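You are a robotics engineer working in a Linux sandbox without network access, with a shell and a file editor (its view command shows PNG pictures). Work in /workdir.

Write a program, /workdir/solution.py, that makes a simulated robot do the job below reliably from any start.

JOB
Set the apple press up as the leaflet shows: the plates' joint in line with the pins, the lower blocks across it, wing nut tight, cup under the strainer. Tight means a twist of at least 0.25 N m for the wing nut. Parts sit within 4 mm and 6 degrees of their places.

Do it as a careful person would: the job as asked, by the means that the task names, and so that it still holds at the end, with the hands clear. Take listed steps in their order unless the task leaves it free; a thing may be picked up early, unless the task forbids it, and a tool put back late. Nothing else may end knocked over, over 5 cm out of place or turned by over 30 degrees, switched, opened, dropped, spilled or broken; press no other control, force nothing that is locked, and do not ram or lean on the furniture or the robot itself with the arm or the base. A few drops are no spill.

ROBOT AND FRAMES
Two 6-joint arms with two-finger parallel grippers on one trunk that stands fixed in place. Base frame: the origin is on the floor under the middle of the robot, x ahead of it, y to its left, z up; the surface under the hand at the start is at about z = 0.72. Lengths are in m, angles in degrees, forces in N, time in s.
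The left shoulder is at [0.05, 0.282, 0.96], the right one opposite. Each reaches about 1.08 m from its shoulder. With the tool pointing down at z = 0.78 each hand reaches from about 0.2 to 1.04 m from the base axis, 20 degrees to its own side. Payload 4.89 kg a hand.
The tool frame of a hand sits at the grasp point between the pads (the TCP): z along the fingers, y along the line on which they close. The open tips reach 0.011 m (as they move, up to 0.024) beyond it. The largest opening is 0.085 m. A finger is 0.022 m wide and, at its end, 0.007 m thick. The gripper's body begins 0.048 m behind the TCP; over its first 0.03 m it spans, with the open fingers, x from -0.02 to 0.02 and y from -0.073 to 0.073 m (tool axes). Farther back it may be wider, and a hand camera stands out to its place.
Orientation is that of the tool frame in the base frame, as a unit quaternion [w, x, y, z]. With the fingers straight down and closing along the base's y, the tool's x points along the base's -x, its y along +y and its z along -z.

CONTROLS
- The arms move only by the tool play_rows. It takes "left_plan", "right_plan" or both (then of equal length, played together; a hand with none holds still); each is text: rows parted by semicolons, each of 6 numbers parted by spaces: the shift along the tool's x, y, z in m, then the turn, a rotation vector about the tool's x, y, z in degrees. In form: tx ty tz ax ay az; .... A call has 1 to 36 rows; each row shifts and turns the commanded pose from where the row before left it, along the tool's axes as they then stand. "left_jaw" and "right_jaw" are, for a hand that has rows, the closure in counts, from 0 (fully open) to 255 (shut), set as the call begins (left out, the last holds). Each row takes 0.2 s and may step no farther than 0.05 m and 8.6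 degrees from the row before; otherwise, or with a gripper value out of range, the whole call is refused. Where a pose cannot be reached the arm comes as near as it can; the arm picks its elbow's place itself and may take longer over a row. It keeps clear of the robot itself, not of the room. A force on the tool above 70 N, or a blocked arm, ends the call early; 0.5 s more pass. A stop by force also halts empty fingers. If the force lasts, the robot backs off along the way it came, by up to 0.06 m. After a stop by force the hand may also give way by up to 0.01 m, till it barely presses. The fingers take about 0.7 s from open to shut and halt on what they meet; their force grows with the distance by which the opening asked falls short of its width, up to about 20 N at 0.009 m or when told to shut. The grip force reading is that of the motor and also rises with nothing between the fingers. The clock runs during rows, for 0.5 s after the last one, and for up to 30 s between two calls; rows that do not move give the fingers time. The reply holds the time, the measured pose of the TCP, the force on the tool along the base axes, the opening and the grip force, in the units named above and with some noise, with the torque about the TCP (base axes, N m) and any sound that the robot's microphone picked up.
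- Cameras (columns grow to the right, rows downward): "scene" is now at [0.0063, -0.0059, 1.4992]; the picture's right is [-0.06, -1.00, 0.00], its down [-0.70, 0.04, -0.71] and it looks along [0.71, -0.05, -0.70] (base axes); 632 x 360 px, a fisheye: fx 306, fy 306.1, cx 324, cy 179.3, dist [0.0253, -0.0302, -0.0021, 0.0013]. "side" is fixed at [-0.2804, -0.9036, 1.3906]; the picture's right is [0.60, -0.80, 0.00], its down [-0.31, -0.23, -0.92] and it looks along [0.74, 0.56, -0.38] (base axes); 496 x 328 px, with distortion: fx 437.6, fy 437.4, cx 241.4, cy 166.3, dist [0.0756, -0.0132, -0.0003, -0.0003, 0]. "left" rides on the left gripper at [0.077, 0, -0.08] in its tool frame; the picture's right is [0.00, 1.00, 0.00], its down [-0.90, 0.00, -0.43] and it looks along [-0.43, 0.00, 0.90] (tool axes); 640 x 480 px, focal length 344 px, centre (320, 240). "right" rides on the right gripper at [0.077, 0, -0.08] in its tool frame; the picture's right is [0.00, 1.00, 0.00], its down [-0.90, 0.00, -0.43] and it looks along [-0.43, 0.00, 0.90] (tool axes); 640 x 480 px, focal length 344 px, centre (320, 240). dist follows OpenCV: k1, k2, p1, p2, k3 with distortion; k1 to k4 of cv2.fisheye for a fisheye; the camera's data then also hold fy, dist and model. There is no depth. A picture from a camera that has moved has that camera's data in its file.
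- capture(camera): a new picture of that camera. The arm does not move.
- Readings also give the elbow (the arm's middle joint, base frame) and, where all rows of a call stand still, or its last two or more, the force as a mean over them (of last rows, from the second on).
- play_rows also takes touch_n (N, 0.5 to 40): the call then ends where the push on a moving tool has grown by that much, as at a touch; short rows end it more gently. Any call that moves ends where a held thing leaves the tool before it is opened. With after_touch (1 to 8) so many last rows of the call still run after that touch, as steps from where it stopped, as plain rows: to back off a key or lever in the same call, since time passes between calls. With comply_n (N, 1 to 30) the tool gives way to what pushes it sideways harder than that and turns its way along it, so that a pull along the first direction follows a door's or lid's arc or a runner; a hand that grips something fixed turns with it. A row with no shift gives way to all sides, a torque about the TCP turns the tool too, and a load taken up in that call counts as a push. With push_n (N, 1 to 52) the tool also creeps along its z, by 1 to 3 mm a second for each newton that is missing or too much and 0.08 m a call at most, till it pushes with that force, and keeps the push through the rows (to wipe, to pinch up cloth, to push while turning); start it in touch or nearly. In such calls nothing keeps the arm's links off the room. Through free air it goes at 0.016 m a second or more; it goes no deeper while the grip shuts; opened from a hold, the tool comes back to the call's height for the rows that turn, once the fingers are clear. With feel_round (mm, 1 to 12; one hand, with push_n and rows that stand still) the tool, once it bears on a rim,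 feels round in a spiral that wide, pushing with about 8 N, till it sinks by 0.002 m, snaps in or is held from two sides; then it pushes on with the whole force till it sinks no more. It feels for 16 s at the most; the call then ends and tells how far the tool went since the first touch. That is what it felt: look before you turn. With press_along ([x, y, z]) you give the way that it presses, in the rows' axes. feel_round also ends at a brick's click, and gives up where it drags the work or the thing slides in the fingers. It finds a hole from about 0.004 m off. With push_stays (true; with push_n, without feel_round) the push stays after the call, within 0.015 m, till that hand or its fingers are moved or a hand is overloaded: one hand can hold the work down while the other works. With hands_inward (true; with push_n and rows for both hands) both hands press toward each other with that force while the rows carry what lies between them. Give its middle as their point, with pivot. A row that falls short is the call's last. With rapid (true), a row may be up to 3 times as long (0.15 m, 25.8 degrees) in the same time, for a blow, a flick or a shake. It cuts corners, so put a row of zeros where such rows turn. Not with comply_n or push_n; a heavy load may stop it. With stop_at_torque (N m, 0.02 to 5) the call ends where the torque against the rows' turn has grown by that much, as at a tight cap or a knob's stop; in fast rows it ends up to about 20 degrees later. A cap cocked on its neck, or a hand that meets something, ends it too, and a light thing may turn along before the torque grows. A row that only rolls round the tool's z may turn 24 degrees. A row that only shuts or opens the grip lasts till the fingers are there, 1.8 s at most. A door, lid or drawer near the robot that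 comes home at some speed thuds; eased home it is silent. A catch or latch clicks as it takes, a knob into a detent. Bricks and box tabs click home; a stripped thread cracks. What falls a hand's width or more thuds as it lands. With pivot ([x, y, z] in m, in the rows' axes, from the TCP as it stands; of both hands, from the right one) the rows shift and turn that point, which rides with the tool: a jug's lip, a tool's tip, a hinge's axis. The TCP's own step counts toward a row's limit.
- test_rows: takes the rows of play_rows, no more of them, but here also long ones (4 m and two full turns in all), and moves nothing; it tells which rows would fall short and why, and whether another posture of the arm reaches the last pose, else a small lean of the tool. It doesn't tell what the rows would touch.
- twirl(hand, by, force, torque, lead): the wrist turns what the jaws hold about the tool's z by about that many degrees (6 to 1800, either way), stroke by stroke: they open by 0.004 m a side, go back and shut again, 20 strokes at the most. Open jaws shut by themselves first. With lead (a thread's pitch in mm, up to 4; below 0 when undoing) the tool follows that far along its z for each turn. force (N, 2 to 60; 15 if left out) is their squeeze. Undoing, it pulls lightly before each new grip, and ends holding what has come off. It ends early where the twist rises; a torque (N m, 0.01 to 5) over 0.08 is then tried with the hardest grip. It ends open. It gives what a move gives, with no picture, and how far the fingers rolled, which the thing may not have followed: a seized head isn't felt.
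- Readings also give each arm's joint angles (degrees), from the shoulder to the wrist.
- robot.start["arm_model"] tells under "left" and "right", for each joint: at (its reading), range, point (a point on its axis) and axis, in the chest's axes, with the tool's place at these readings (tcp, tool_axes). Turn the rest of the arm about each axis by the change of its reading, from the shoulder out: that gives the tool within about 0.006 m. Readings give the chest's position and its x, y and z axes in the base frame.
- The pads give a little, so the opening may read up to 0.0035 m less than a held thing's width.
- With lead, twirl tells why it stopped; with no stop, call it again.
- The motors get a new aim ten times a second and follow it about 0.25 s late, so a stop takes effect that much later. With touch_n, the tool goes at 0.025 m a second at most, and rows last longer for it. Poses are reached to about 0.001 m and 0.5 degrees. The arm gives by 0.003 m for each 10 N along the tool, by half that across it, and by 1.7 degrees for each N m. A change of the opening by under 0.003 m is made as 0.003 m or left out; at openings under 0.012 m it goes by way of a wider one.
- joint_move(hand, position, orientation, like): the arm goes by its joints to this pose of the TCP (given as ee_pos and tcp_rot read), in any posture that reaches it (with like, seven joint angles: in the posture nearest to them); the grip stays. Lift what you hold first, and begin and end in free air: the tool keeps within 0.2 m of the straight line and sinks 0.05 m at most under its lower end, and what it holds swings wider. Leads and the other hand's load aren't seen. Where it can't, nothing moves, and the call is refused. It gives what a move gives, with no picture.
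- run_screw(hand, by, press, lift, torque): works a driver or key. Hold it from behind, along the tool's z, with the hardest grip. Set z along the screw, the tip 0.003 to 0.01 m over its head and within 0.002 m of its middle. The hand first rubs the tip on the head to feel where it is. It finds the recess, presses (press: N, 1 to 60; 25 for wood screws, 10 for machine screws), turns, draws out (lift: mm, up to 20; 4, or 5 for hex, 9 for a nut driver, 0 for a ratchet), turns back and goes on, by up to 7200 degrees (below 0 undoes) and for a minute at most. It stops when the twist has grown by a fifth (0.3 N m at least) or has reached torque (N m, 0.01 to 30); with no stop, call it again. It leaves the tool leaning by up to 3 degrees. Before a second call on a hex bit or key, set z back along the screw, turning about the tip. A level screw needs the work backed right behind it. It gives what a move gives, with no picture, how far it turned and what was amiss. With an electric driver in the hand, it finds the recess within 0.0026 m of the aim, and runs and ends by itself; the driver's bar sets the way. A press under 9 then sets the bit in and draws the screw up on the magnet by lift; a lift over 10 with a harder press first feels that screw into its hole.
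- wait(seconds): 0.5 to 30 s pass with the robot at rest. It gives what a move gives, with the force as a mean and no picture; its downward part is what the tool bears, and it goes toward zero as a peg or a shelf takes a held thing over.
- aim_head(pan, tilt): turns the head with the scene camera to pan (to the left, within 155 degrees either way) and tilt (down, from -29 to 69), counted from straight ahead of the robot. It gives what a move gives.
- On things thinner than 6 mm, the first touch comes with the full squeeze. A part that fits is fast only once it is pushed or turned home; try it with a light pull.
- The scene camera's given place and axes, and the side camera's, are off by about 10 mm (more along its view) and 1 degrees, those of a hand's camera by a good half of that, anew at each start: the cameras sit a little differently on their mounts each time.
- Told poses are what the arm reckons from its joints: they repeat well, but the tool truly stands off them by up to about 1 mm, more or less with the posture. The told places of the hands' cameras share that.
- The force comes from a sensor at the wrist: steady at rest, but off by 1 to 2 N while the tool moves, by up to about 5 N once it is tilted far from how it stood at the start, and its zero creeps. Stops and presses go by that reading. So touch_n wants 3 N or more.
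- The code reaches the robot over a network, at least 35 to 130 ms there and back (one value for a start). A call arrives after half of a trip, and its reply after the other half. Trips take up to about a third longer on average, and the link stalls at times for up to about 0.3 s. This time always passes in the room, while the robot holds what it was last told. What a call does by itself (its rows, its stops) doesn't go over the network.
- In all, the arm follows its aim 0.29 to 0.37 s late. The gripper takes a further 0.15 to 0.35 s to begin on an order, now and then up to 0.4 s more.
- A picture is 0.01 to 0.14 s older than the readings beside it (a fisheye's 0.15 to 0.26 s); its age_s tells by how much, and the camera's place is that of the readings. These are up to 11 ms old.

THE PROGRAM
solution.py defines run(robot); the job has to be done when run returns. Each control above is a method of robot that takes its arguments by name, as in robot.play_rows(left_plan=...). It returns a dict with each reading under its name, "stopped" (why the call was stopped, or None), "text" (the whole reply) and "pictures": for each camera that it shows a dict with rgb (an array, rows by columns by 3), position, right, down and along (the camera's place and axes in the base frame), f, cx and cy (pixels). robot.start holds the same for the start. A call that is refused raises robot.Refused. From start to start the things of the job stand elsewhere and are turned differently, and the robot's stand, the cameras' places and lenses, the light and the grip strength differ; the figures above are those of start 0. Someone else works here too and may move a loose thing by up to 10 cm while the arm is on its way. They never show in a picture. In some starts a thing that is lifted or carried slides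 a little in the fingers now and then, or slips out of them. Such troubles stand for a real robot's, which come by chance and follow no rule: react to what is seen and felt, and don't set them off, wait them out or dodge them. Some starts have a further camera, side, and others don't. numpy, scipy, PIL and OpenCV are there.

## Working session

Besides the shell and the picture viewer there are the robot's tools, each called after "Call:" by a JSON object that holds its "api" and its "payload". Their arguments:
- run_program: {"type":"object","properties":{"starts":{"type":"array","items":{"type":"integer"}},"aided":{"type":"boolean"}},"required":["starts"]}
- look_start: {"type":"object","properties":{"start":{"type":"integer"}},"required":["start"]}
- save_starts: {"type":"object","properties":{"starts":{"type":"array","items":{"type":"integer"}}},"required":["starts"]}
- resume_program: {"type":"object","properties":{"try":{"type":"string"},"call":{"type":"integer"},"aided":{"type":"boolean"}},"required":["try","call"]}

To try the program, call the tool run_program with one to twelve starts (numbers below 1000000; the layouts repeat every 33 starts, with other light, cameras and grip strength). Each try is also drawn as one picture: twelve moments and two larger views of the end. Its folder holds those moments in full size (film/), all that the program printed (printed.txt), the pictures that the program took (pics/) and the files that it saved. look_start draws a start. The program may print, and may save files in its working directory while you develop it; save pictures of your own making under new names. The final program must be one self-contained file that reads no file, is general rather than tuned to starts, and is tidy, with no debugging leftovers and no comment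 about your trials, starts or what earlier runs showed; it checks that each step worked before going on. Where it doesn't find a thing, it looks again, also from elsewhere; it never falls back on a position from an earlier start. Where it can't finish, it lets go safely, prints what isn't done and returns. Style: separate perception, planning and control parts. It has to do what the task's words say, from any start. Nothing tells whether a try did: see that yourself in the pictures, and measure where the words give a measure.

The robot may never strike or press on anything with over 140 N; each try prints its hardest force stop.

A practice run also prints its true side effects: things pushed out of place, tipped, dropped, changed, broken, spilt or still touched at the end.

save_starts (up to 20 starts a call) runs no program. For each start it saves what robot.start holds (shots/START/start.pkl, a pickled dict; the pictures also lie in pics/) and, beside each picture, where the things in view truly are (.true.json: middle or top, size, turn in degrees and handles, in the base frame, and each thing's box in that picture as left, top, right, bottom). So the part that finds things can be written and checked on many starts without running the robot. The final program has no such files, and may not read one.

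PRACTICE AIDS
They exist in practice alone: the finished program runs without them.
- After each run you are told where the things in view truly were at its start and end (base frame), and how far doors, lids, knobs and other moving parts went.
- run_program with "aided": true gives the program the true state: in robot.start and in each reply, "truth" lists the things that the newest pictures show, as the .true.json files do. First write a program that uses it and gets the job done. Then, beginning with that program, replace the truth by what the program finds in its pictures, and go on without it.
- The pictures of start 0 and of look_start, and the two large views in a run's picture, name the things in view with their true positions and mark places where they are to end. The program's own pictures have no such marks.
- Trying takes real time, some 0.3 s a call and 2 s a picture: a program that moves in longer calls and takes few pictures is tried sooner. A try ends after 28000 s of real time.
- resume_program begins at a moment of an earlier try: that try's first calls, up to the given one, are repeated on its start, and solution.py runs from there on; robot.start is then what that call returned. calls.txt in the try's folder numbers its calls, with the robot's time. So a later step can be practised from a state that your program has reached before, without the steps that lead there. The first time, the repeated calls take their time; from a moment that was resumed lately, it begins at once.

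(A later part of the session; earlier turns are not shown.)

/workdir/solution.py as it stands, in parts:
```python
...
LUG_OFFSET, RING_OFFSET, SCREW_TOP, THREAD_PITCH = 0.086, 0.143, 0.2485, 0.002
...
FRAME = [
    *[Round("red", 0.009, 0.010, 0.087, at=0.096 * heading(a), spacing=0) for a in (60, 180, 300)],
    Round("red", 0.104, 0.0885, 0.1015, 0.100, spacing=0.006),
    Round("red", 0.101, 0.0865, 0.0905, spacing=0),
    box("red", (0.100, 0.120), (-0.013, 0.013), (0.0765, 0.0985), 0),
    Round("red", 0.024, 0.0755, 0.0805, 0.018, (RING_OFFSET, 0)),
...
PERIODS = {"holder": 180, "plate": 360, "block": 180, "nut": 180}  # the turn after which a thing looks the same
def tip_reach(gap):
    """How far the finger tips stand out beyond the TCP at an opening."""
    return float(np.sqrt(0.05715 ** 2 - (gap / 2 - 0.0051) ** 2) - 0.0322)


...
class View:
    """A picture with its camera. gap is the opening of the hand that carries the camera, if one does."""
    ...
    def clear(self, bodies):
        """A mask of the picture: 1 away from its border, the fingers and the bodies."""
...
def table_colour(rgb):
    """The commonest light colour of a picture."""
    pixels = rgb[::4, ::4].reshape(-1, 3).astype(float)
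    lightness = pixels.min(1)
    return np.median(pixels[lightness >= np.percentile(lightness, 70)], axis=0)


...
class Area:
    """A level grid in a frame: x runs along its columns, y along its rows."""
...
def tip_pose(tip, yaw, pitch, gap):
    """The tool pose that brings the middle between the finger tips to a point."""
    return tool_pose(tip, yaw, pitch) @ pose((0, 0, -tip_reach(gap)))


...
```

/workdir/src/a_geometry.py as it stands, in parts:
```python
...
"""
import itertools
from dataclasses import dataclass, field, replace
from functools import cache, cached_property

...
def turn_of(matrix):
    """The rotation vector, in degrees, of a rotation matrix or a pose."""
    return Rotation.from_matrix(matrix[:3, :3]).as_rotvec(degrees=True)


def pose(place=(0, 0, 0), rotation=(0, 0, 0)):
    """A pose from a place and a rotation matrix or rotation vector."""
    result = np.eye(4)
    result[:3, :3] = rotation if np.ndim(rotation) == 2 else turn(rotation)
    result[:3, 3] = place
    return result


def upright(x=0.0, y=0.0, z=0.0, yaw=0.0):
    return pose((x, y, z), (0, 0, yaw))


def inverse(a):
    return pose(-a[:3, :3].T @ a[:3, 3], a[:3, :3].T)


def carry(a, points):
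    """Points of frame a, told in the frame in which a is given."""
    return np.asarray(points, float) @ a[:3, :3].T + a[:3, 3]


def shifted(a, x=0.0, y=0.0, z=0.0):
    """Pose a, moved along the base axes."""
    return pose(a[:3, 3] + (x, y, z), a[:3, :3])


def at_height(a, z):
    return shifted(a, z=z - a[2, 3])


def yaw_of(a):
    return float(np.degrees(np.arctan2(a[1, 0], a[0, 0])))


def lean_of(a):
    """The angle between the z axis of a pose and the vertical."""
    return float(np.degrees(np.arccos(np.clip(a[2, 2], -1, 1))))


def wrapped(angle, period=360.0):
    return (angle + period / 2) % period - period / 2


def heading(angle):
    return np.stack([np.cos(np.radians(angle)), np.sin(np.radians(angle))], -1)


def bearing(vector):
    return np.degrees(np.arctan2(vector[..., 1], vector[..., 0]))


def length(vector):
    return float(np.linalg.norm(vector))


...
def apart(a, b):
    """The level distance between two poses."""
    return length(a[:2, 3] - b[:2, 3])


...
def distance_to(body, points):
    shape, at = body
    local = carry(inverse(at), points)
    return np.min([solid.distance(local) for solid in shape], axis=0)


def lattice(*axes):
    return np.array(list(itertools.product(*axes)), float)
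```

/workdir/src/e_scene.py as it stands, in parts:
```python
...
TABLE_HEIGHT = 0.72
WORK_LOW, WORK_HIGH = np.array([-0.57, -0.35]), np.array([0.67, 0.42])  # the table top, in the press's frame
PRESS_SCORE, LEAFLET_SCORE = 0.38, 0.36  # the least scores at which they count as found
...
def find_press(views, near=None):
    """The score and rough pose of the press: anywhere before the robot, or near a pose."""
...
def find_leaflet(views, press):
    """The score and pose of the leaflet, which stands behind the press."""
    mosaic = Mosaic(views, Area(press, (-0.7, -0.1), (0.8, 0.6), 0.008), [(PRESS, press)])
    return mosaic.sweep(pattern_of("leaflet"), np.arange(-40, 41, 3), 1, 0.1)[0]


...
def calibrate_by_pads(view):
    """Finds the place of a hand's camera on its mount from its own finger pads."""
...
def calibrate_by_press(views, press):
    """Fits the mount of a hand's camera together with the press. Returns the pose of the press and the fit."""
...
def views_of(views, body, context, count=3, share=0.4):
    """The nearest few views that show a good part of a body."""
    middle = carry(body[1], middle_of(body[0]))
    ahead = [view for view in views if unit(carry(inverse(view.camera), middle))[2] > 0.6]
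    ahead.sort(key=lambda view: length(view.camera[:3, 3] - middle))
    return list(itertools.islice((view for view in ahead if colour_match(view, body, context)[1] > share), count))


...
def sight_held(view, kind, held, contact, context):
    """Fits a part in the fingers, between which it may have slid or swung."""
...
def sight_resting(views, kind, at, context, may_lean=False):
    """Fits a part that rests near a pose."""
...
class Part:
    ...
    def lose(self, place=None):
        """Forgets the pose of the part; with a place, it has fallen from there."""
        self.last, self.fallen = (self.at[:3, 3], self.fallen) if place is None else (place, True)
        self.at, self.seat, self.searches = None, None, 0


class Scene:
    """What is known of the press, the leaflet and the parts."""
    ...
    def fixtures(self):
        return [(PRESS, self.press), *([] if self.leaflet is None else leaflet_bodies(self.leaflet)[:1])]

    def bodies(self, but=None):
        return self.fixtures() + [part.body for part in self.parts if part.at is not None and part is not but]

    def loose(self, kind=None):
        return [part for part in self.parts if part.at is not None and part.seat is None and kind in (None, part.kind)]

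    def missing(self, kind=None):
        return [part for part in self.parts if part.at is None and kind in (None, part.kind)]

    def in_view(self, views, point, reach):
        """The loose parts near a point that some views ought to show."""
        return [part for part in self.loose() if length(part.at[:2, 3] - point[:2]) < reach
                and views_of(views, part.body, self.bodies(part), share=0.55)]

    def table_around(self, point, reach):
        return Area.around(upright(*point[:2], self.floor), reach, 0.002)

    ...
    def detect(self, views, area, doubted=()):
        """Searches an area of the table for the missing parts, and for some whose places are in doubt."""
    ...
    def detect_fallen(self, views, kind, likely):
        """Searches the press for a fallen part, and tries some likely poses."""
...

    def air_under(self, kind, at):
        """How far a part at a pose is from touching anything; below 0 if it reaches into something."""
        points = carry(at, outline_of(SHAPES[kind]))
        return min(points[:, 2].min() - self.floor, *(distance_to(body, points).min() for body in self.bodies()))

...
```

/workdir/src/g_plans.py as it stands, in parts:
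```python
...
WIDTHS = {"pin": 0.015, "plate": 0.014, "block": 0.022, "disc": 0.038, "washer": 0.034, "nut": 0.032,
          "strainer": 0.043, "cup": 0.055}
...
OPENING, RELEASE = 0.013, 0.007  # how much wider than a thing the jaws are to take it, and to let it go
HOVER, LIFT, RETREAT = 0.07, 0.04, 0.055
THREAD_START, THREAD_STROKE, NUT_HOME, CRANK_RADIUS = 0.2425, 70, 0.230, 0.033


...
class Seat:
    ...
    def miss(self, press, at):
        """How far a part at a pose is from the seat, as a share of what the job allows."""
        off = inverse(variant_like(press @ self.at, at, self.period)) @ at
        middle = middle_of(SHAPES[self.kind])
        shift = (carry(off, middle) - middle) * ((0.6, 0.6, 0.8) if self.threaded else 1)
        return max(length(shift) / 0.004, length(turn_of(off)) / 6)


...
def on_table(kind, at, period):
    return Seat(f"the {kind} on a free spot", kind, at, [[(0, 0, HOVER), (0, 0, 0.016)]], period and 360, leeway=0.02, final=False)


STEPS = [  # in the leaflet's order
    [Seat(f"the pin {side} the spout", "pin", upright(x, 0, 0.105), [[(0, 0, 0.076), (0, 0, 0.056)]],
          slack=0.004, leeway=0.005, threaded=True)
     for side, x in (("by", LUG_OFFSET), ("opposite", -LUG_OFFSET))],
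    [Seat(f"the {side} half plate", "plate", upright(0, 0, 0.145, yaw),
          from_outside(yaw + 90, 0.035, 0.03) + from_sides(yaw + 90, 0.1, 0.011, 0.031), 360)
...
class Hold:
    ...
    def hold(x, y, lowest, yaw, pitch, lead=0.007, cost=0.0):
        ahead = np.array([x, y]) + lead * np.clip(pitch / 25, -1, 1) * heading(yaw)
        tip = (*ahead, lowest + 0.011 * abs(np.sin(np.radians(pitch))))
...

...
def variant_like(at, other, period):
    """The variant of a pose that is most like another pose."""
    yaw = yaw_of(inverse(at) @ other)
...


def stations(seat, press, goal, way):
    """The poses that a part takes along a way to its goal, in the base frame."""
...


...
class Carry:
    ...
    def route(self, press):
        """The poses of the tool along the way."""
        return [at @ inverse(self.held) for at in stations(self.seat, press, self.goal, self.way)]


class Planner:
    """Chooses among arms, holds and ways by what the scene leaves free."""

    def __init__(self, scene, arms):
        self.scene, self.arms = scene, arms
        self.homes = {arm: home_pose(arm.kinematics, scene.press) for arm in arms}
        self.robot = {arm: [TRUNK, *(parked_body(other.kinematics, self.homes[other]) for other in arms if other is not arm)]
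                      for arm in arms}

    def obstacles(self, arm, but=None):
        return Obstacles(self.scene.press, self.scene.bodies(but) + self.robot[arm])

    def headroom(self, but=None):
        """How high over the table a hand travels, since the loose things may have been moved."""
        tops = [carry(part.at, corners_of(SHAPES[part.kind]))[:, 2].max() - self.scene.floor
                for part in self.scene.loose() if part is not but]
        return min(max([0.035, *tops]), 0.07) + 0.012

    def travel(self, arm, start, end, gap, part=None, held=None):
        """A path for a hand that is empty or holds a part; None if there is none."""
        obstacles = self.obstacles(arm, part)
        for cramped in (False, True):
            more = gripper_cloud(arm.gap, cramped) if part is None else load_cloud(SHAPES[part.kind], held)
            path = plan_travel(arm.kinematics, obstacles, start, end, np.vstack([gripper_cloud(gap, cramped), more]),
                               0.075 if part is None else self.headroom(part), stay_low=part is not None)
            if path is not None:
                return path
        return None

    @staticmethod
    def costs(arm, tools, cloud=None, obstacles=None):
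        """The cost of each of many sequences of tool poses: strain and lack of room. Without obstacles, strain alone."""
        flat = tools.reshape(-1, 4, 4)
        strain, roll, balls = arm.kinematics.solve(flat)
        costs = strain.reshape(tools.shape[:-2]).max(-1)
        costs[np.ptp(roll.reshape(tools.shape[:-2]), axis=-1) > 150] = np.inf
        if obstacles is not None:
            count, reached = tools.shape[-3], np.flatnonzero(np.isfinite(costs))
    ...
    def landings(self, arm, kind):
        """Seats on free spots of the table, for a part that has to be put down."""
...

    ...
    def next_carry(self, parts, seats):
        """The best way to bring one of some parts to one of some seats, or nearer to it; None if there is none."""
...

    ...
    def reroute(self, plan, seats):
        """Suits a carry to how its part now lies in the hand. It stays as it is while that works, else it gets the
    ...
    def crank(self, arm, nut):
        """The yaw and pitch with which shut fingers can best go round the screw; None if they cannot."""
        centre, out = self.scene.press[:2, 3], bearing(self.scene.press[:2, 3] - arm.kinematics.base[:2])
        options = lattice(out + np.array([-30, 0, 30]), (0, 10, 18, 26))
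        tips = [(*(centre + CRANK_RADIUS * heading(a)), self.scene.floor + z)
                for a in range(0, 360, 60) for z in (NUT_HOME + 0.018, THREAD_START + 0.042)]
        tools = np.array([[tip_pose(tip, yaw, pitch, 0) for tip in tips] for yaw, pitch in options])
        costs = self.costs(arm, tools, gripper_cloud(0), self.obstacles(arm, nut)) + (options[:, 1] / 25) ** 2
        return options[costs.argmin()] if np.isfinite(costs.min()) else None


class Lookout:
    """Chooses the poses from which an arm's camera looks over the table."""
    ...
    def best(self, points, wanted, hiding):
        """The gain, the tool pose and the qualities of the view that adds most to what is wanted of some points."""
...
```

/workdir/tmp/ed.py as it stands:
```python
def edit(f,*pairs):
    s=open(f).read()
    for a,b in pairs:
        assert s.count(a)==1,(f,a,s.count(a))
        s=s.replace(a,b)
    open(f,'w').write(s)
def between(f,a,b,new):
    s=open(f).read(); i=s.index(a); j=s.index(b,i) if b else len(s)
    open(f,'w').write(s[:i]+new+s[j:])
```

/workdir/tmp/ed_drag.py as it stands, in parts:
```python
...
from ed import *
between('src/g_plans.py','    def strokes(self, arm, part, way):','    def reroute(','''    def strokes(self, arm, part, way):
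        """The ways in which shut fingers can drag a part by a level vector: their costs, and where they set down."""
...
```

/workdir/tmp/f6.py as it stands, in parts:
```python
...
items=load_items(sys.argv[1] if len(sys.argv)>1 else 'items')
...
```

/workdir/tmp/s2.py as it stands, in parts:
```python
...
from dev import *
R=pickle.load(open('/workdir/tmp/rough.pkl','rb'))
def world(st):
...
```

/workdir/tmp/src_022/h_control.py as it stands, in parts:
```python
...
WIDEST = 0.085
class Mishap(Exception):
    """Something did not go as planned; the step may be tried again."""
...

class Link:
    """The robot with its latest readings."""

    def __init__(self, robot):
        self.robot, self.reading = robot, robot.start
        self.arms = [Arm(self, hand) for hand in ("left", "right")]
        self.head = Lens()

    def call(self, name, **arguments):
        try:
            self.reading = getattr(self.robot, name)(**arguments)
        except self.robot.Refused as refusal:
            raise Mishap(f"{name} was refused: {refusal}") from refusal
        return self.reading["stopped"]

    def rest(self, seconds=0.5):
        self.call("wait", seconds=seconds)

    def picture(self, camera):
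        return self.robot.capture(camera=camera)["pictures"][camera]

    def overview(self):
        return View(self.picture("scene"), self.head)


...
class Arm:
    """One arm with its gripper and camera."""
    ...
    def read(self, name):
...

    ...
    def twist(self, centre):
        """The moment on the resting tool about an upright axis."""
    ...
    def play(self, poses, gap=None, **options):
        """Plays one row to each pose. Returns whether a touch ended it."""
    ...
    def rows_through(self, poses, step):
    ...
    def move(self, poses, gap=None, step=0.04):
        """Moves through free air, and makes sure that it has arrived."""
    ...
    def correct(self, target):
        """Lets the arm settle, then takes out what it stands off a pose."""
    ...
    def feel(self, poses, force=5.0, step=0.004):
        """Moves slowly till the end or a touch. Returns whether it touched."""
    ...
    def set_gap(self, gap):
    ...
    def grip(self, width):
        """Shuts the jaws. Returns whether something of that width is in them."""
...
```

```bash
cd /workdir && cat > src/i_scout.py <<'EOF'
# =============================================================================
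# Control: moving about and looking
# =============================================================================

HEAD_POSES = [(0, 45), (35, 45), (-35, 45), (0, 30), (70, 45), (-70, 45)]
PRESS_MARKS = np.array([  # points that a view of the press should show
    (0, 0, 0.25), (LUG_OFFSET + 0.008, 0, 0.16), (-LUG_OFFSET - 0.008, 0, 0.16), (RING_OFFSET, 0, 0.085),
    (0, 0.07, 0.17), (0, -0.07, 0.17), (0.19, 0.1, 0.015), (0.19, -0.1, 0.015), (-0.1, -0.1, 0.015)])
CATCHES = np.array([  # points of the press on which a falling part may come to rest
    *[(*(out * heading(angle)), z) for out, z in ((0.04, 0.165), (0.092, 0.105)) for angle in range(30, 360, 60)],
    *lattice((-0.09, 0, 0.12, 0.18), (-0.09, 0.09), [0.032]), (0.17, 0, 0.032)])


class Scout:
    """Moves the arms about the scene, one at a time, and keeps the scene up to date through their cameras."""

    def __init__(self, link):
        self.link, self.arms = link, link.arms
        self.scene = Scene(self.spot_press())
        self.planner = Planner(self.scene, self.arms)
        self.lookouts = {arm: Lookout(arm, self.planner) for arm in self.arms}

    def spot_press(self):
        score, press = find_press([View(self.link.reading["pictures"]["scene"], self.link.head)])
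        for pan, tilt in HEAD_POSES:
            if score > PRESS_SCORE:
                break
            self.link.call("aim_head", pan=pan, tilt=tilt)
            self.link.rest()
            score, press = find_press([self.link.overview()])
        if score <= PRESS_SCORE:
            raise Mishap("the press was not found")
        return press

    def go(self, arm, target, gap=WIDEST):
        """Brings an empty hand to a pose, after sending the other one home."""
        for other in self.arms:
            if other is not arm:
                self.park(other)
        self.travel(arm, target, gap)

    def park(self, arm):
        if length(arm.aim[:3, 3] - self.planner.homes[arm][:3, 3]) > 0.01:
            self.travel(arm, self.planner.homes[arm], WIDEST)

    def travel(self, arm, target, gap):
        """Moves an empty hand straight to a pose, or else up and by way of its home."""
        path = self.planner.travel(arm, arm.aim, target, gap)
        if path is None:
            above, home = at_height(arm.aim, max(arm.aim[2, 3], TABLE_HEIGHT + 0.33)), self.planner.homes[arm]
            legs = [self.planner.travel(arm, start, end, gap) for start, end in ((above, home), (home, target))]
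            if any(leg is None for leg in legs):
                raise Mishap(f"the {arm.hand} arm has no way there")
            if arm.feel([above], 8, 0.01):
                raise Mishap(f"the {arm.hand} hand cannot rise")
            path = legs[0] + legs[1]
        arm.move(path, gap)

    def survey(self, arm, points, wanted, limit):
        """Takes views until some points have been shown as well as wanted. Lessens wanted by what was seen."""
        views, enough = [], 0.04 * wanted.sum()
        while len(views) < limit and wanted.sum() > enough:
            gain, tool, quality = self.lookouts[arm].best(points, wanted, self.scene.fixtures())
            if gain < 0.06:
                break
            self.lookouts[arm].used.append(tool)
            self.go(arm, tool)
            views.append(arm.look())
            wanted -= np.minimum(quality, wanted)
        return views

    def table_points(self):
        """Points all over the free table top."""
        axes = [np.arange(low + 0.04, high, 0.04) for low, high in zip(WORK_LOW, WORK_HIGH)]
        points = carry(self.scene.press, lattice(*axes, [0.015]))
        return points[np.min([distance_to(body, points) for body in self.scene.fixtures()], axis=0) > 0.02]

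    def take_stock(self):
        """Looks over the table with both hands, calibrates their cameras, and finds the press and the parts."""
        scene, views = self.scene, []
        for arm in self.arms:
            self.park(arm)
        score, leaflet = find_leaflet([self.link.overview()], scene.press)
        scene.leaflet = leaflet if score > LEAFLET_SCORE else None
        points = self.table_points()
        distances = {arm: np.linalg.norm(points - arm.kinematics.base, axis=1) for arm in self.arms}
        for arm in sorted(self.arms, key=lambda arm: -apart(self.planner.homes[arm], scene.press)):
            own = self.survey(arm, points, 1.4 * (distances[arm] <= np.minimum(*distances.values())), 6)
            press = self.calibrate(arm, own)
            if views:
                arm.lens.drift = scene.press @ inverse(press)
                arm.aim = arm.lens.drift @ arm.aim
            else:
                scene.press = press
            views += own
        scene.leaflet = max((score, leaflet), find_leaflet(views, scene.press), key=lambda found: found[0])[1]
        scene.detect(views, scene.whole_table())

    def calibrate(self, arm, views):
        """Adds views of the press to those of an arm until its camera is calibrated.

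        Returns the pose of the press as that arm reckons it.
        """
        for _ in range(3):
            views += self.survey(arm, carry(self.scene.press, PRESS_MARKS), np.full(len(PRESS_MARKS), 9.0), 3)
            if not views:
                break
            arm.lens.white = np.median([table_colour(view.rgb) for view in views], axis=0)
            calibrate_by_pads(views[-1])
            _, press = find_press(views, self.scene.press)
            if showing := views_of(views, (FRAME, press), [], 6):
                press, fit = calibrate_by_press(showing, press)
                if fit.support > 0.4:
                    return press
        raise Mishap(f"the {arm.hand} camera could not be calibrated")

    def recheck(self, arm, part):
        """Looks at a part and its neighbours from where the hand is. Returns whether all are where they were."""
        scene, views = self.scene, [arm.look()]
        before = {other: other.at for other in scene.in_view(views, part.at[:3, 3], 0.14)}
        scene.detect(views, scene.table_around(part.at[:3, 3], 0.2), list(before))
        return all(other.at is not None and apart(other.at, at) < 0.006 for other, at in before.items())

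    def search(self, part, likely=()):
        """Looks for a missing part: round where it was last, and then ever farther away. Returns the views."""
        scene, views = self.scene, []
        if not part.searches:
            for lookout in self.lookouts.values():
                lookout.used.clear()
        part.searches += 1
        centre = scene.press[:3, 3] if part.last is None else part.last
        spots = np.vstack([self.table_points(), carry(scene.press, CATCHES)[:None if part.fallen else 0]])
        for reach, limit in ((0.21 if part.last is None else 0.13, 2), (0.3, 4), (2.0, 5)):
            points = spots[np.linalg.norm(spots[:, :2] - centre[:2], axis=1) < reach]
            wanted, new = np.full(len(points), 1.5), []
            for arm in sorted(self.arms, key=lambda arm: length(arm.kinematics.base - centre)):
                if wanted.sum() > 0.3 * len(points):
                    new += self.survey(arm, points, wanted, limit)
            views += new
            if new:
                area = scene.table_around(centre, reach + 0.1) if reach < 1 else scene.whole_table()
                scene.detect(views, area, scene.in_view(views, centre, 0.2))
            if new and part.at is None and part.fallen:
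                scene.detect_fallen(views, part.kind, likely)
            if part.at is not None:
                break
        return views
EOF
cat > src/j_handling.py <<'EOF'
# =============================================================================
# Control: handling the parts
# =============================================================================

TIGHT = 0.45  # N m, well over what counts as tight
FAINT = 0.2  # a fit with less support shows nothing
SNUG = 0.7  # the share of the job's tolerance within which a part is left alone
PROBES = 0.0011 * np.array([(0, 0), (0, -1), (1, 0), (-1, 0), (0, 1), (1, -1), (-1, -1), (1, 1), (-1, 1)])


class Handler:
    """Takes, places and turns the parts."""

    def __init__(self, scout):
        self.scout, self.scene, self.planner = scout, scout.scene, scout.planner

    def transfer(self, plan, seats):
        """Carries out a plan. Whatever happens, the hand ends up empty and off the table."""
        arm, part = plan.arm, plan.part
        self.take(plan)
        try:
            arm.move([shifted(arm.aim, z=LIFT)], step=0.015)
            self.bring(plan, seats if plan.seat.final else [plan.seat])
        except Mishap:
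            if arm.holding:
                with suppress(Mishap):
                    self.bring(plan, self.planner.landings(arm, part.kind))
            raise
        finally:
            if part.at is None:
                part.lose(arm.tool[:3, 3])
                self.let_go(arm)

    def take(self, plan):
        """Grips a part, and notes how it lies in the hand."""
        arm, part = plan.arm, plan.part
        self.scout.go(arm, shifted(plan.source @ plan.hold.tool, z=HOVER), plan.hold.gap)
        if not self.scout.recheck(arm, part):
            raise Mishap(f"something near the {part.kind} has been moved")
        grasp = variant_like(part.at, plan.source, PERIODS.get(part.kind, 0)) @ plan.hold.tool
        part.lose()
        arm.move([shifted(grasp, z=0.045)])
        arm.correct(shifted(grasp, z=0.04))
        arm.feel([grasp])
        off = (inverse(arm.tool) @ grasp)[:3, 3]
        if length(off) > 0.0025 or not arm.grip(WIDTHS[part.kind]):
            arm.set_gap(max(plan.hold.gap, arm.gap + RELEASE))
            arm.move([shifted(arm.aim, z=HOVER)], step=0.02)
            raise Mishap(f"the {part.kind} was not in the fingers")
        plan.held = pose(off * (1, 0, 1)) @ inverse(plan.hold.tool)

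    def let_go(self, arm):
        """Empties a hand and raises it. What is still in the fingers is first lowered till it rests on something."""
        arm.holding = 0.0
        arm.link.rest()
        if arm.gap > 0.002 and arm.read("grip_force") > 10:
            arm.feel([at_height(arm.aim, self.scene.floor + 0.015)], step=0.005)
        arm.set_gap(min(arm.gap + RELEASE, WIDEST))
        arm.feel([shifted(arm.aim, z=max(self.scene.floor + 0.12 - arm.aim[2, 3], 0.02))], 8, 0.01)

    def bring(self, plan, seats):
        """Sets a held part on one of some seats. Where it does not go in, it is tried a little to each side."""
        arm, kind = plan.arm, plan.part.kind
        if plan.seat not in seats and not self.planner.reroute(plan, seats):
            raise Mishap(f"there is no place for the {kind}")
        for probe in PROBES:
            self.approach(plan)
            seen = sight_held(view := arm.look(), kind, plan.held, plan.hold.contact, self.scene.bodies())
            if seen.support > FAINT:
                plan.held = inverse(view.tool) @ seen.at @ pose((*probe, 0))
            if (seen.support <= FAINT and plan.seat.final) or not self.planner.reroute(plan, seats):
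                raise Mishap(f"the {kind} has shifted too far in the fingers")
            self.approach(plan)
            if self.lower(plan):
                return self.leave(plan)
        raise Mishap(f"{plan.seat.name} does not go in")

    def approach(self, plan):
        """Takes a held part to the start of its way."""
        arm, entry = plan.arm, plan.route(self.scene.press)[0]
        near = length((entry - arm.aim)[:3, 3]) < 0.02 and length(turn_of(inverse(arm.aim) @ entry)) < 20
        path = [entry] if near else self.planner.travel(arm, arm.aim, entry, arm.gap, plan.part, plan.held)
        if path is None:
            raise Mishap(f"there is no way on with the {plan.part.kind}")
        arm.move(path)

    def lower(self, plan):
        """Feels a held part along its way onto its seat. Returns whether it got there; if not, the hand backs out."""
        arm, seat, seated = plan.arm, plan.seat, False
        *way, end = plan.route(self.scene.press)
        below, passed = shifted(end, z=0 if seat.slack else -0.004), way[:1]
        try:
            arm.correct(way[0])
            for station in way[1:]:
                if arm.feel([station]):
                    break
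                passed.append(station)
            else:
                arm.correct(way[-1])
                arm.feel([below], step=0.002)
            seated = length((arm.tool - end)[:3, 3]) < seat.leeway and (not seat.stroke or self.engage(plan))
            if seated and seat.threaded and arm.tool[2, 3] > end[2, 3] + 0.003:
                arm.feel([below], 12, 0.002)
        finally:
            if not seated:
                arm.move(passed[::-1], step=0.01)
        return seated

    def engage(self, plan):
        """Starts the held nut on its thread. Returns whether it withstands a light pull."""
        arm, tool = plan.arm, inverse(plan.held)
        start = shifted(plan.goal, z=arm.tool[2, 3] - (plan.goal @ tool)[2, 3] - 0.001)
        arm.play([start @ upright(yaw=-angle) @ tool for angle in np.linspace(0, plan.seat.stroke, 11)])
        turned, height = arm.aim, arm.tool[2, 3]
        arm.play([shifted(turned, z=0.003)] * 4)
        holds = arm.tool[2, 3] - height < 0.0012
        arm.play([shifted(turned, z=0.001)] * 2 if holds else arm.rows_through([shifted(turned, z=0.01)], 0.005))
        return holds

    def leave(self, plan):
        """Lets go of a part, looks how it sits, and sets it right if it is a little off."""
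        part, seat, press = plan.part, plan.seat, self.scene.press
        at = self.release(plan)
        for _ in range(2):
            if seat.final and not seat.threaded and SNUG < seat.miss(press, at) < 2.6 and lean_of(at) < 6:
                self.adjust(plan, at)
                at = self.release(plan)
        sits = seat.final and seat.miss(press, at) < 1
        part.at, part.seat, part.fallen = at, seat if sits else None, seat.final and not sits
        if part.fallen:
            raise Mishap(f"{seat.name} does not sit as it should")

    def release(self, plan):
        """Opens the hand and draws back. Returns the pose at which the part is then seen, or else was felt."""
        arm, part, seat = plan.arm, plan.part, plan.seat
        felt = plan.goal @ upright(yaw=-seat.stroke)
        arm.set_gap(arm.gap + RELEASE)
        arm.move(plan.way_out(self.scene.press, arm.aim), step=0.015)
        if seat.stroke:
            return felt
        seen = (sight_threaded if seat.threaded else sight_resting)([arm.look()], part.kind, felt, self.scene.bodies())
        if seen.support > FAINT:
            return seen.at
        part.lose(felt[:3, 3])
        self.scout.search(part, [felt])
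        if part.at is not None and not (seat.final and seat.miss(self.scene.press, part.at) < 1):
            raise Mishap(f"the {part.kind} has not stayed where it was put")
        return felt

    def adjust(self, plan, at):
        """Takes a part once more where it rests, and shifts it onto its seat."""
        arm, end = plan.arm, plan.route(self.scene.press)[-1]
        off = variant_like(at, plan.goal, plan.seat.period) @ inverse(plan.goal)
        touched = arm.feel([off @ tool for tool in (*plan.way_out(self.scene.press, end)[::-1], end)])
        if not touched and arm.grip(WIDTHS[plan.part.kind]):
            arm.feel([shifted(arm.aim, z=0.003), shifted(end, z=0.003)], 8, 0.002)
            arm.feel([shifted(arm.aim, z=-0.007)], step=0.002)

    def drag(self, part):
        """Presses on a part with shut fingers and drags it to where a hand can take it."""
        found = self.planner.drag(part)
        if found is None:
            part.lose()
            raise Mishap(f"there is no way to take the {part.kind}")
        arm, tool, way = found
        self.scout.go(arm, shifted(tool, z=HOVER), 0.0)
        if not self.scout.recheck(arm, part):
            raise Mishap(f"something near the {part.kind} has been moved")
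        part.lose()
        arm.move([shifted(tool, z=0.01)], step=0.015)
        if arm.feel([shifted(tool, z=-0.009)], 10, 0.002):
            pressed = shifted(arm.aim, z=-0.001)
            arm.feel([pressed, shifted(pressed, *way)], 25)
        arm.move([shifted(arm.aim, z=HOVER)], step=0.015)
        part.last = part.last + way

    def tighten(self, nut):
        """Cranks the nut down by its wings with shut fingers, and makes sure that it is home and tight."""
        scene, arms = self.scene, sorted(self.scout.arms, key=lambda arm: apart(arm.aim, nut.at))
        crank = next(filter(None, (self.planner.crank(arm, nut) for arm in arms)), None)
        if crank is None:
            raise Mishap("no arm can go round the nut")
        arm = crank.arm
        self.scout.go(arm, crank.tool(0, 0.045), 0.0)
        arm.set_gap(0.0)
        if arm.feel([crank.tool(0)]):
            arm.move([crank.tool(0, 0.045)], step=0.015)
            nut.at = nut.at @ upright(yaw=60)
            raise Mishap("the fingers met the nut from above")
        turned, tight = 0.0, False
        while not tight and turned < crank.travel + 720:
            if arm.play([crank.tool(turned + angle) for angle in range(20, 361, 20)], touch_n=7):
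                turned, tight = self.wrench(crank, turned + wrapped(crank.turn(arm.tool) - turned - 160) + 160)
            else:
                turned += 360
        arm.move([crank.tool(turned - 25)], step=0.005)
        arm.move([crank.tool(turned - 25, 0.06)], step=0.015)
        if not tight:
            nut.lose(nut.at[:3, 3])
            raise Mishap("the nut turns without end")
        nut.at = crank.nut_at(turned)
        if nut.at[2, 3] > scene.floor + NUT_HOME + 0.0035:
            raise Mishap("the nut has jammed before it is home")

    @staticmethod
    def wrench(crank, turned):
        """Turns on in small steps from where the nut resists. Returns how far it came, and whether the nut is tight."""
        arm = crank.arm
        arm.play([crank.tool(turned - 10)] * 5)
        slack = arm.twist(crank.centre)
        for _ in range(24):
            turned += 5
            arm.play([crank.tool(turned)] * 4)
            if arm.twist(crank.centre) - slack > TIGHT:
                return turned, True
        return turned, False
EOF
git mv src/j_job.py src/k_job.py 2>/dev/null || mv src/j_job.py src/k_job.py
cat > src/k_job.py <<'EOF'
# =============================================================================
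# The job
# =============================================================================

PATIENCE = 14  # how many attempts in a row may bring the job no further


class Job:
    """Follows the leaflet's steps, and after a mishap goes on from what is then found."""

    def __init__(self, scout):
        self.scout, self.scene, self.planner, self.handler = scout, scout.scene, scout.planner, Handler(scout)
        self.nut = next(part for part in self.scene.parts if part.kind == "nut")
        self.tight = False

    def empty(self, seats):
        return [seat for seat in seats if all(part.seat is not seat for part in self.scene.parts)]

    def undone(self):
        """What remains to be done, in words."""
        seats = [f"{seat.name} is not in place" for step in STEPS for seat in self.empty(step)]
        return seats + ([] if self.tight else ["the wing nut is not tight"])

    def work(self):
        least, stalled = len(self.undone()), 0
        while self.undone() and stalled < PATIENCE:
            try:
                self.advance()
            except Mishap as mishap:
                print(f"Trying again: {mishap}.")
            least, stalled = (len(self.undone()), 0) if len(self.undone()) < least else (least, stalled + 1)

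    def advance(self):
        """Does the next thing: finds a part, tightens the nut, or brings a part to its seat or nearer to it."""
        if self.nut.seat and not self.tight:
            self.handler.tighten(self.nut)
            self.tight = True
            return
        seats = next(filter(None, map(self.empty, STEPS)))
        if self.find(seats):
            return
        parts = self.scene.loose(seats[0].kind)
        if not parts:
            raise Hopeless(f"no {seats[0].kind} was found")
        parts = [part for part in parts if part.fallen] or parts
        if plan := self.planner.next_carry(parts, seats):
            self.handler.transfer(plan, seats)
        else:
            self.handler.drag(parts[0])

    def find(self, seats):
        """Looks for the missing parts, hardest for one that some seats need. Returns whether that changed what sits."""
        scene, kind, before = self.scene, seats[0].kind, self.undone()
        for part in scene.missing():
            while part.at is None and part.searches < (3 if part.kind == kind and not scene.loose(kind) else 1):
                views = self.scout.search(part, [scene.press @ seat.at for seat in seats if part.kind == kind])
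                if part.fallen:
                    scene.check_stack(views)
        for part in scene.loose(kind):
            fitting = [seat for seat in self.empty(seats) if not seat.stroke and seat.miss(scene.press, part.at) < SNUG]
            part.seat = next(iter(fitting), None)
        return self.undone() != before

    def stand_clear(self):
        for arm in self.scout.arms:
            with suppress(Mishap):
                if arm.holding:
                    self.handler.let_go(arm)
                self.scout.park(arm)


def run(robot):
    job = None
    try:
        job = Job(Scout(Link(robot)))
        job.scout.take_stock()
        job.work()
    except Exception as trouble:
        print(f"Giving up: {trouble}.")
    if job is not None:
        job.stand_clear()
    undone = ["nothing has been set up"] if job is None else job.undone()
    print(f"Not done: {'; '.join(undone)}." if undone else "The press is set up.")
EOF
cat > tmp/ed_more.py <<'EOF'
import sys; sys.path.insert(0,'/workdir/tmp')
from ed import *
edit('src/a_geometry.py',("import itertools\n","import itertools\nfrom contextlib import suppress\n"))
edit('src/h_control.py',('''class Link:''','''class Hopeless(Exception):
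    """Trying again would not help."""


class Link:'''))
edit('src/e_scene.py',('''    def table_around(self''','''    def whole_table(self):
        return Area(self.press, WORK_LOW, WORK_HIGH, 0.002)

    def table_around(self'''),
('''    def air_under(self''','''    def check_stack(self, views):
        """Takes the topmost blocks off their seats if some views show that they have been knocked aside."""
        stack = [part for part in self.parts if part.seat and part.kind in ("block", "disc")]
        for part in [part for part in stack if all(other.at[2, 3] < part.at[2, 3] + 0.005 for other in stack)]:
            context = self.bodies(part)
            if part.kind == "block" and (showing := views_of(views, part.body, context, share=0.55)):
                seen = sight_resting(showing, part.kind, part.at, context)
                if seen.score < self.GOOD or part.seat.miss(self.press, seen.at) > 0.9:
                    part.lose(part.at[:3, 3])

    def air_under(self'''))
edit('src/g_plans.py',('''        return [at @ inverse(self.held) for at in stations(self.seat, press, self.goal, self.way)]
''','''        return [at @ inverse(self.held) for at in stations(self.seat, press, self.goal, self.way)]

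    def way_out(self, press, tool):
        """The poses by which the empty hand leaves the seat."""
        return self.route(press)[-2::-1] if self.seat.covered else [tool @ pose((0, 0, -RETREAT))]


@dataclass
class Crank:
    """How an arm's shut fingers go round the screw behind a wing of the nut. Turns count clockwise from the start."""
    arm: object
    nut: np.ndarray  # the pose of the nut at the start
    home: float  # the height at which it is due to tighten
    yaw: float
    pitch: float

    @property
    def centre(self):
        return self.nut[:2, 3]

    @property
    def start(self):
        """The bearing from the screw at which the fingers come down: midway between the wings, on the near side."""
        return self.yaw + 180 + wrapped(yaw_of(self.nut) + 90 - self.yaw, 180)

    @property
    def travel(self):
        return 360 * (self.nut[2, 3] - self.home) / THREAD_PITCH

    def nut_at(self, turned):
        spun = turned - 90 + WING_LEAD
        return shifted(self.nut @ upright(yaw=-spun), z=-min(spun, self.travel) / 360 * THREAD_PITCH)

    def tool(self, turned, rise=0.0):
        place = self.centre + CRANK_RADIUS * heading(self.start - turned)
        return tip_pose((*place, self.nut_at(turned)[2, 3] + 0.0192 + rise), self.yaw, self.pitch, 0)

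    def turn(self, tool):
        """How far a tool has gone round, but for whole turns."""
        return self.start - bearing(carry(tool, (0, 0, tip_reach(0)))[:2] - self.centre)
'''),
('''THREAD_START, THREAD_STROKE, NUT_HOME, CRANK_RADIUS = 0.2425, 70, 0.230, 0.033
''','''THREAD_START, NUT_HOME = 0.2425, 0.230  # the heights of the nut's foot as it takes the thread, and when it is tight
THREAD_STROKE = 70  # how far the holding hand starts it
CRANK_RADIUS, WING_LEAD = 0.033, 25  # where the fingers push a wing, and how far it then is ahead of them
'''),
('[[(0, 0, HOVER), (0, 0, 0.016)]], period and 360, leeway=0.02, final=False)','[[(0, 0, HOVER), (0, 0, 0.016)]], period and 360,\n                leeway=HOVER, final=False)'),
('"""The yaw and pitch with which shut fingers can best go round the screw; None if they cannot."""','"""The best way for an arm to crank the nut; None if it has none."""'),
('''        return options[costs.argmin()] if np.isfinite(costs.min()) else None''','''        best = Crank(arm, nut.at, self.scene.floor + NUT_HOME, *options[costs.argmin()])
        return best if np.isfinite(costs.min()) else None'''))
EOF
python tmp/ed_more.py
cat > recorder.py <<'EOF'
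# ---- development recorder ----
import pickle as _pickle, time as _time, traceback as _tb, builtins as _bi, random as _random
_LIMIT, _AGAIN, _DROPS = 1500, 12, 0
class _Recorder:
    def __init__(s, robot):
        s.robot, s.start, s.Refused, s.log, s.truth = robot, robot.start, robot.Refused, [], None
        s.keep('start', {}, robot.start)
    def keep(s, name, args, reply):
        r = dict(reply)
        r['pictures'] = {c: {**p, 'rgb': cv2.imencode('.png', p['rgb'], [cv2.IMWRITE_PNG_COMPRESSION, 1])[1]} for c, p in (reply.get('pictures') or {}).items()}
        s.log.append((name, args, r))
    def __getattr__(s, name):
        def call(**args):
            if len(s.log) > _LIMIT: raise _Abort('dev abort')
            try:
                reply = getattr(s.robot, name)(**args)
            except s.Refused as e:
                s.log.append((name, args, {'refused': str(e)})); raise
            s.keep(name, args, reply)
            return reply
        return call
class _Abort(BaseException): pass
_run = run
def run(robot):
    rec = _Recorder(robot); t0 = _time.time(); again = []; events = []; out = open('debug.txt', 'w'); G = globals(); state = {}
    def note(*a): _bi.print(f'[{len(rec.log)-1}]', *a, file=out, flush=True)
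    def say(*a):
        note(*a); _bi.print(f'[{len(rec.log)-1}]', *a)
        if str(a[0]).startswith('Giving'): note(_tb.format_exc())
        if str(a[0]).startswith('Trying'):
            again.append(1)
            if len(again) >= _AGAIN + 2 * _DROPS: raise _Abort('dev abort')
    G['print'] = say
    def parts(scene): return [(p.kind, p.at, p.last, p.seat and p.seat.name) for p in scene.parts]
    def wrap(owner, name, before, after=None):
        old = owner[name] if isinstance(owner, dict) else getattr(owner, name)
        def new(*a, **k):
            e = dict(what=name, call=len(rec.log) - 1, parts=parts(state['scene']) if 'scene' in state else None, **before(*a, **k)); events.append(e)
            r = old(*a, **k)
            e['end'], e['after'] = len(rec.log) - 1, parts(state['scene']) if 'scene' in state else None
            if isinstance(r, (np.ndarray, bool, np.bool_)): e['result'] = r
            if isinstance(r, Sighting): e['result'], e['support'], e['colour'] = r.at, r.support, r.colour
            if after:
                try: after(e, r, *a, **k)
                except Exception as x: note('note failed', name, repr(x))
            return r
        owner.__setitem__(name, new) if isinstance(owner, dict) else setattr(owner, name, new)
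    look = Arm.look
    def indexed(self):
        view = look(self); view.index = len(rec.log) - 1; return view
    Arm.look = indexed
    mm = lambda v: (np.asarray(v) * 1e3).round(1)
    def dev(a, b): d = inverse(a) @ b; return f'{mm(d[:3, 3])} {turn_of(d).round(1)}'
    def local(at): d = inverse(state['scene'].press) @ at; return f'{mm(d[:3, 3]).round()} {turn_of(d).round()}'
    wrap(Scout, 'take_stock', lambda self: state.update(scene=self.scene, arms=self.arms) or {}, lambda e, r, self: note('missing', [p.kind for p in self.scene.missing()]))
    wrap(G, 'calibrate_by_press', lambda views, press: {}, lambda e, r, views, press: note('calibrated', len(views), round(r[1].support, 2), r[1].values.round(2)))
    wrap(G, 'sight_held', lambda view, kind, held, contact, *a: dict(index=view.index, kind=kind, held=held, contact=contact),
         lambda e, r, view, kind, held, *a: note('   held', round(r.support, 2), dev(view.tool @ held, r.at)))
    wrap(Handler, 'take', lambda self, plan: note('plan', plan.arm.hand, plan.seat.name, round(plan.cost, 2), 'lean', round(180 - lean_of(plan.hold.tool)), 'cramped' * plan.hold.cramped, local(plan.source))
         or dict(kind=plan.part.kind, hand=plan.arm.hand, source=plan.source, tool=plan.hold.tool, seat=plan.seat.name))
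    wrap(Handler, 'lower', lambda self, plan: dict(kind=plan.part.kind, goal=plan.goal, held=plan.held, seat=plan.seat.name),
         lambda e, r, self, plan: note('   lower', plan.seat.name, r, mm((plan.arm.tool - plan.route(self.scene.press)[-1])[:3, 3])))
    wrap(Handler, 'release', lambda self, plan: dict(kind=plan.part.kind, goal=plan.goal, held=plan.held, stroke=plan.seat.stroke, seat=plan.seat.name),
         lambda e, r, self, plan: note('   sits', state.pop('support', None), dev(plan.goal, r), 'miss', round(plan.seat.miss(self.scene.press, r), 2)))
    for name in ('sight_resting', 'sight_threaded'):
        def keep(*a, _old=G[name], **k):
            r = _old(*a, **k); state['support'] = round(r.support, 2); return r
        G[name] = keep
    wrap(Handler, 'adjust', lambda self, plan, at: say('Adjusting', plan.seat.name, dev(plan.goal, at)) or {})
    wrap(Handler, 'drag', lambda self, part: say('Dragging', part.kind, local(part.at)) or {})
    wrap(Handler, 'let_go', lambda self, arm: note('let go', round(arm.gap, 4), local(arm.tool)) or {})
    wrench = Handler.wrench
    def wrenched(crank, turned):
        r = wrench(crank, turned); note('wrench', round(turned), r, 'of', round(crank.travel)); return r
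    Handler.wrench = staticmethod(wrenched)
    wrap(Scout, 'search', lambda self, part, *a: dict(kind=part.kind, fallen=part.fallen),
         lambda e, r, self, part, *a: note('search', part.kind, part.fallen, [v.index for v in r], None if part.at is None else local(part.at)))
    wrap(Scene, 'detect', lambda self, views, area, doubted=(), **k: dict(views=[v.index for v in views], area=(area.frame, area.size, area.cell), doubted=[self.parts.index(p) for p in doubted], fallen=[p.fallen for p in self.parts]))
    wrap(Scene, 'detect_fallen', lambda self, views, kind, likely: dict(views=[v.index for v in views], kind=kind, likely=likely, fallen=[p.fallen for p in self.parts]))
    try:
        _run(rec)
    except _Abort:
        _bi.print('ABORT')
    except Exception as e:
        _bi.print(_tb.format_exc(), file=out); _bi.print('CRASH', repr(e))
    finally:
        _pickle.dump(rec.log, open('log.pkl', 'wb'))
        if 'scene' in state:
            _pickle.dump(dict(events=events, press=state['scene'].press, leaflet=state['scene'].leaflet,
                              lenses={a.hand: (a.lens.mount, a.lens.drift, a.lens.white) for a in state['arms']}), open('events.pkl', 'wb'))
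        note('wall', round(_time.time() - t0), 'cpu', round(_time.process_time())); out.close()
EOF
python build.py && python -m pyflakes solution.py 2>/dev/null | head; cat tmp/g1.py; cat tmp/s2.py; cat tmp/f6.py
```

```text
2374 lines
"""redo all detect events of some runs; report misses, false finds, errors"""
import sys; sys.path.insert(0,'/workdir')
from dev import *
import dev,os,collections,multiprocessing as mp
cv2.setNumThreads(1)
KINDS=sys.argv[2].split(',') if len(sys.argv)>2 else list(COUNTS)
def tpose(t):
    return KIND[t['name']],np.array(t['centre']),t
def work(run):
    R=Run(run); out=[]; best={}
    old=dev.sight
    for e in R.of('detect'):
        S=R.scene(e['parts']); V=[R.view(i) for i in e['views']]
        A=Area(np.eye(4),(0,0),(1,1),1); A.frame,A.size,A.cell=e['area']
        todo=[S.parts[i] for i in e['doubted']]+S.missing()
        if not any(p.kind in KINDS for p in todo): continue
        before={id(p):p.at for p in todo}; rec=[]
        def s2(views,kind,*a,**k):
            r=old(views,kind,*a,**k); rec.append(r); return r
        dev.sight=s2; S.detect(V,A,[S.parts[i] for i in e['doubted']]); dev.sight=old
        T=[t for v in V for t in v.truth or [] if t['name'] in KIND]
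        for p in todo:
            if p.kind not in KINDS: continue
            c=[t for t in T if KIND[t['name']]==p.kind]
            ref=carry(p.at,middle_of(SHAPES[p.kind])) if p.at is not None else None if before[id(p)] is None else carry(before[id(p)],middle_of(SHAPES[p.kind]))
            err=min(((np.array(t['centre'])-ref)*1e3 for t in c),key=length,default=None) if ref is not None else None
            s=next((r for r in rec if r.at is p.at),None)
            out.append((run,e['call'],p.kind,len(V),p.at is not None,before[id(p)] is not None,err,s and s.support,s and s.colour))
    return out
if __name__=='__main__':
    runs=[os.path.basename(d) for p in sys.argv[1].split(',') for d in sorted(glob.glob(f'/workdir/runs/{p}*'))]
    with mp.Pool(2) as P: res=sum(P.map(work,runs,1),[])
    for k in KINDS:
        for near in (0,1):
            r=[x for x in res if x[2]==k and x[4] and (x[3]==1)==near and x[6] is not None]
            if r: print(k,'near' if near else 'far ',len(r),'err rms',np.sqrt(np.mean([x[6]**2 for x in r if length(x[6])<10],0)).round(2),'support',np.percentile([x[7] for x in r],[0,10,50]).round(2),'colour',np.percentile([x[8] for x in r],[0,10,50]).round(2))
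    for x in res:
        if x[4] and (x[6] is None or length(x[6][:2])>3): print('OFF',x[0],x[1],x[2],x[3],None if x[6] is None else x[6].round(1),round(x[7],2),round(x[8],2))
        if not x[4] and (x[3]>1 or (x[5] and x[6] is not None and length(x[6])<10)): print('MISS',x[0],x[1],x[2],x[3],None if x[6] is None else x[6].round(1))
"""plans of a whole job on true layouts"""
import sys; sys.path.insert(0,'/workdir')
from dev import *
R=pickle.load(open('/workdir/tmp/rough.pkl','rb'))
def world(st):
    rob=Fake(st); link=Link(rob); Scout.spot_press=lambda self:R[st][0]
    sc=Scout(link); S=sc.scene; S.leaflet=R[st][1] if st not in(13,20) else None
    for k,T in truth_of(st):
        if k!='leaflet' and S.missing(k): S.missing(k)[0].at=T
    pins=S.loose('pin')
    if len(pins)==2 and S.missing('holder'): S.missing('holder')[0].at=upright(*(pins[0].at+pins[1].at)[:2,3]/2,.72,bearing((pins[0].at-pins[1].at)[:2,3]))
    for a in sc.arms: sc.park(a)
    return sc
if __name__=='__main__':
  for st in map(int,sys.argv[1:]):
    sc=world(st); S=sc.scene; f=Fitter(sc); out=[]; t=time.time()
    for seats in STEPS:
        for _ in range(5):
            op=f.open_seats(seats); k=seats[0].kind
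            if not op: break
            if not S.loose(k): out.append(k+':none'); break
            p=sc.planner.next_carry(S.loose(k),op)
            if p is None: out.append(k.upper()+':NOWAY'); S.loose(k)[0].at,S.loose(k)[0].seat=S.press@op[0].at,op[0]; continue
            for a in sc.arms: a.aim=sc.planner.homes[a]
            p.arm.aim=shifted(p.goal@p.hold.tool,z=.055) if not p.seat.covered else stations(p.seat,S.press,p.goal,p.way)[0]@p.hold.tool
            p.part.at=p.goal; p.part.seat=p.seat if p.seat in seats else None
            out.append(f"{k[:3]}{'' if p.seat in seats else '>>'}{p.arm.hand[0].upper()}{180-lean_of(p.hold.tool):.0f}:{p.cost:.1f}")
        if seats[0].stroke: out.append('crank'+str([None if (c:=sc.planner.crank(a,[q for q in S.parts if q.kind=='nut'][0])) is None else int(c[1]) for a in sc.arms]))
    print(st,f'{time.time()-t:.0f}s',*out,flush=True)
"""new in-hand and after-release estimators against truth"""
import sys; sys.path.insert(0,'/workdir')
from dev import *
import collections,multiprocessing as mp
cv2.setNumThreads(1)
items=load_items(sys.argv[1] if len(sys.argv)>1 else 'items')
def work(i):
    it=items[i]; v,k=it['view'],it['kind']; ctx=it['scene'].bodies(); t0=time.time()
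    if 'held' in it: s=sight_held(v,k,it['held'],it['contact'],ctx); ref=v.tool@it['held']
    else: s=sight_resting([v],k,it['goal'],ctx,True); ref=it['goal']
    c=carry(s.at,middle_of(SHAPES[k])); t=true_near(v,k,c)
    if t is None or length(np.array(t['centre'])-c)>.03: return None
    across=v.tool[:3,1]; ahead=unit(np.cross(across,(0,0,1))); fr=np.c_[ahead,across,(0,0,1)]
    d=fr.T@(c-np.array(t['centre']))*1e3; off=inverse(ref)@s.at
    return ('held' if 'held' in it else 'goal',k),(*d,wrapped(yaw_of(s.at)-t['yaw'],180) if k in('plate','block') else 0,lean_of(s.at)-t['tilt']%90,s.support,s.colour,length(off[:2,3])*1e3,time.time()-t0),it['run'],it['index']
if __name__=='__main__':
    with mp.Pool(2) as P: res=[r for r in P.map(work,range(len(items))) if r]
    for key in sorted({r[0] for r in res}):
        a=np.array([r[1] for r in res if r[0]==key]); print(*key,len(a),'med',np.median(a[:,:5],0).round(1),'sd',a[:,:5].std(0).round(1),'sup',np.percentile(a[:,5],[0,50]).round(2),'col',a[:,6].min().round(2),'off',np.percentile(a[:,7],[50,100]).round(1),'t',a[:,8].mean().round(1))
    for r in res:
        if np.abs(r[1][:3]).max()>2.3 or abs(r[1][3])>1.5 or abs(r[1][4])>2.5: print(*r[0],r[2][4:],r[3],np.round(r[1][:8],1))
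```

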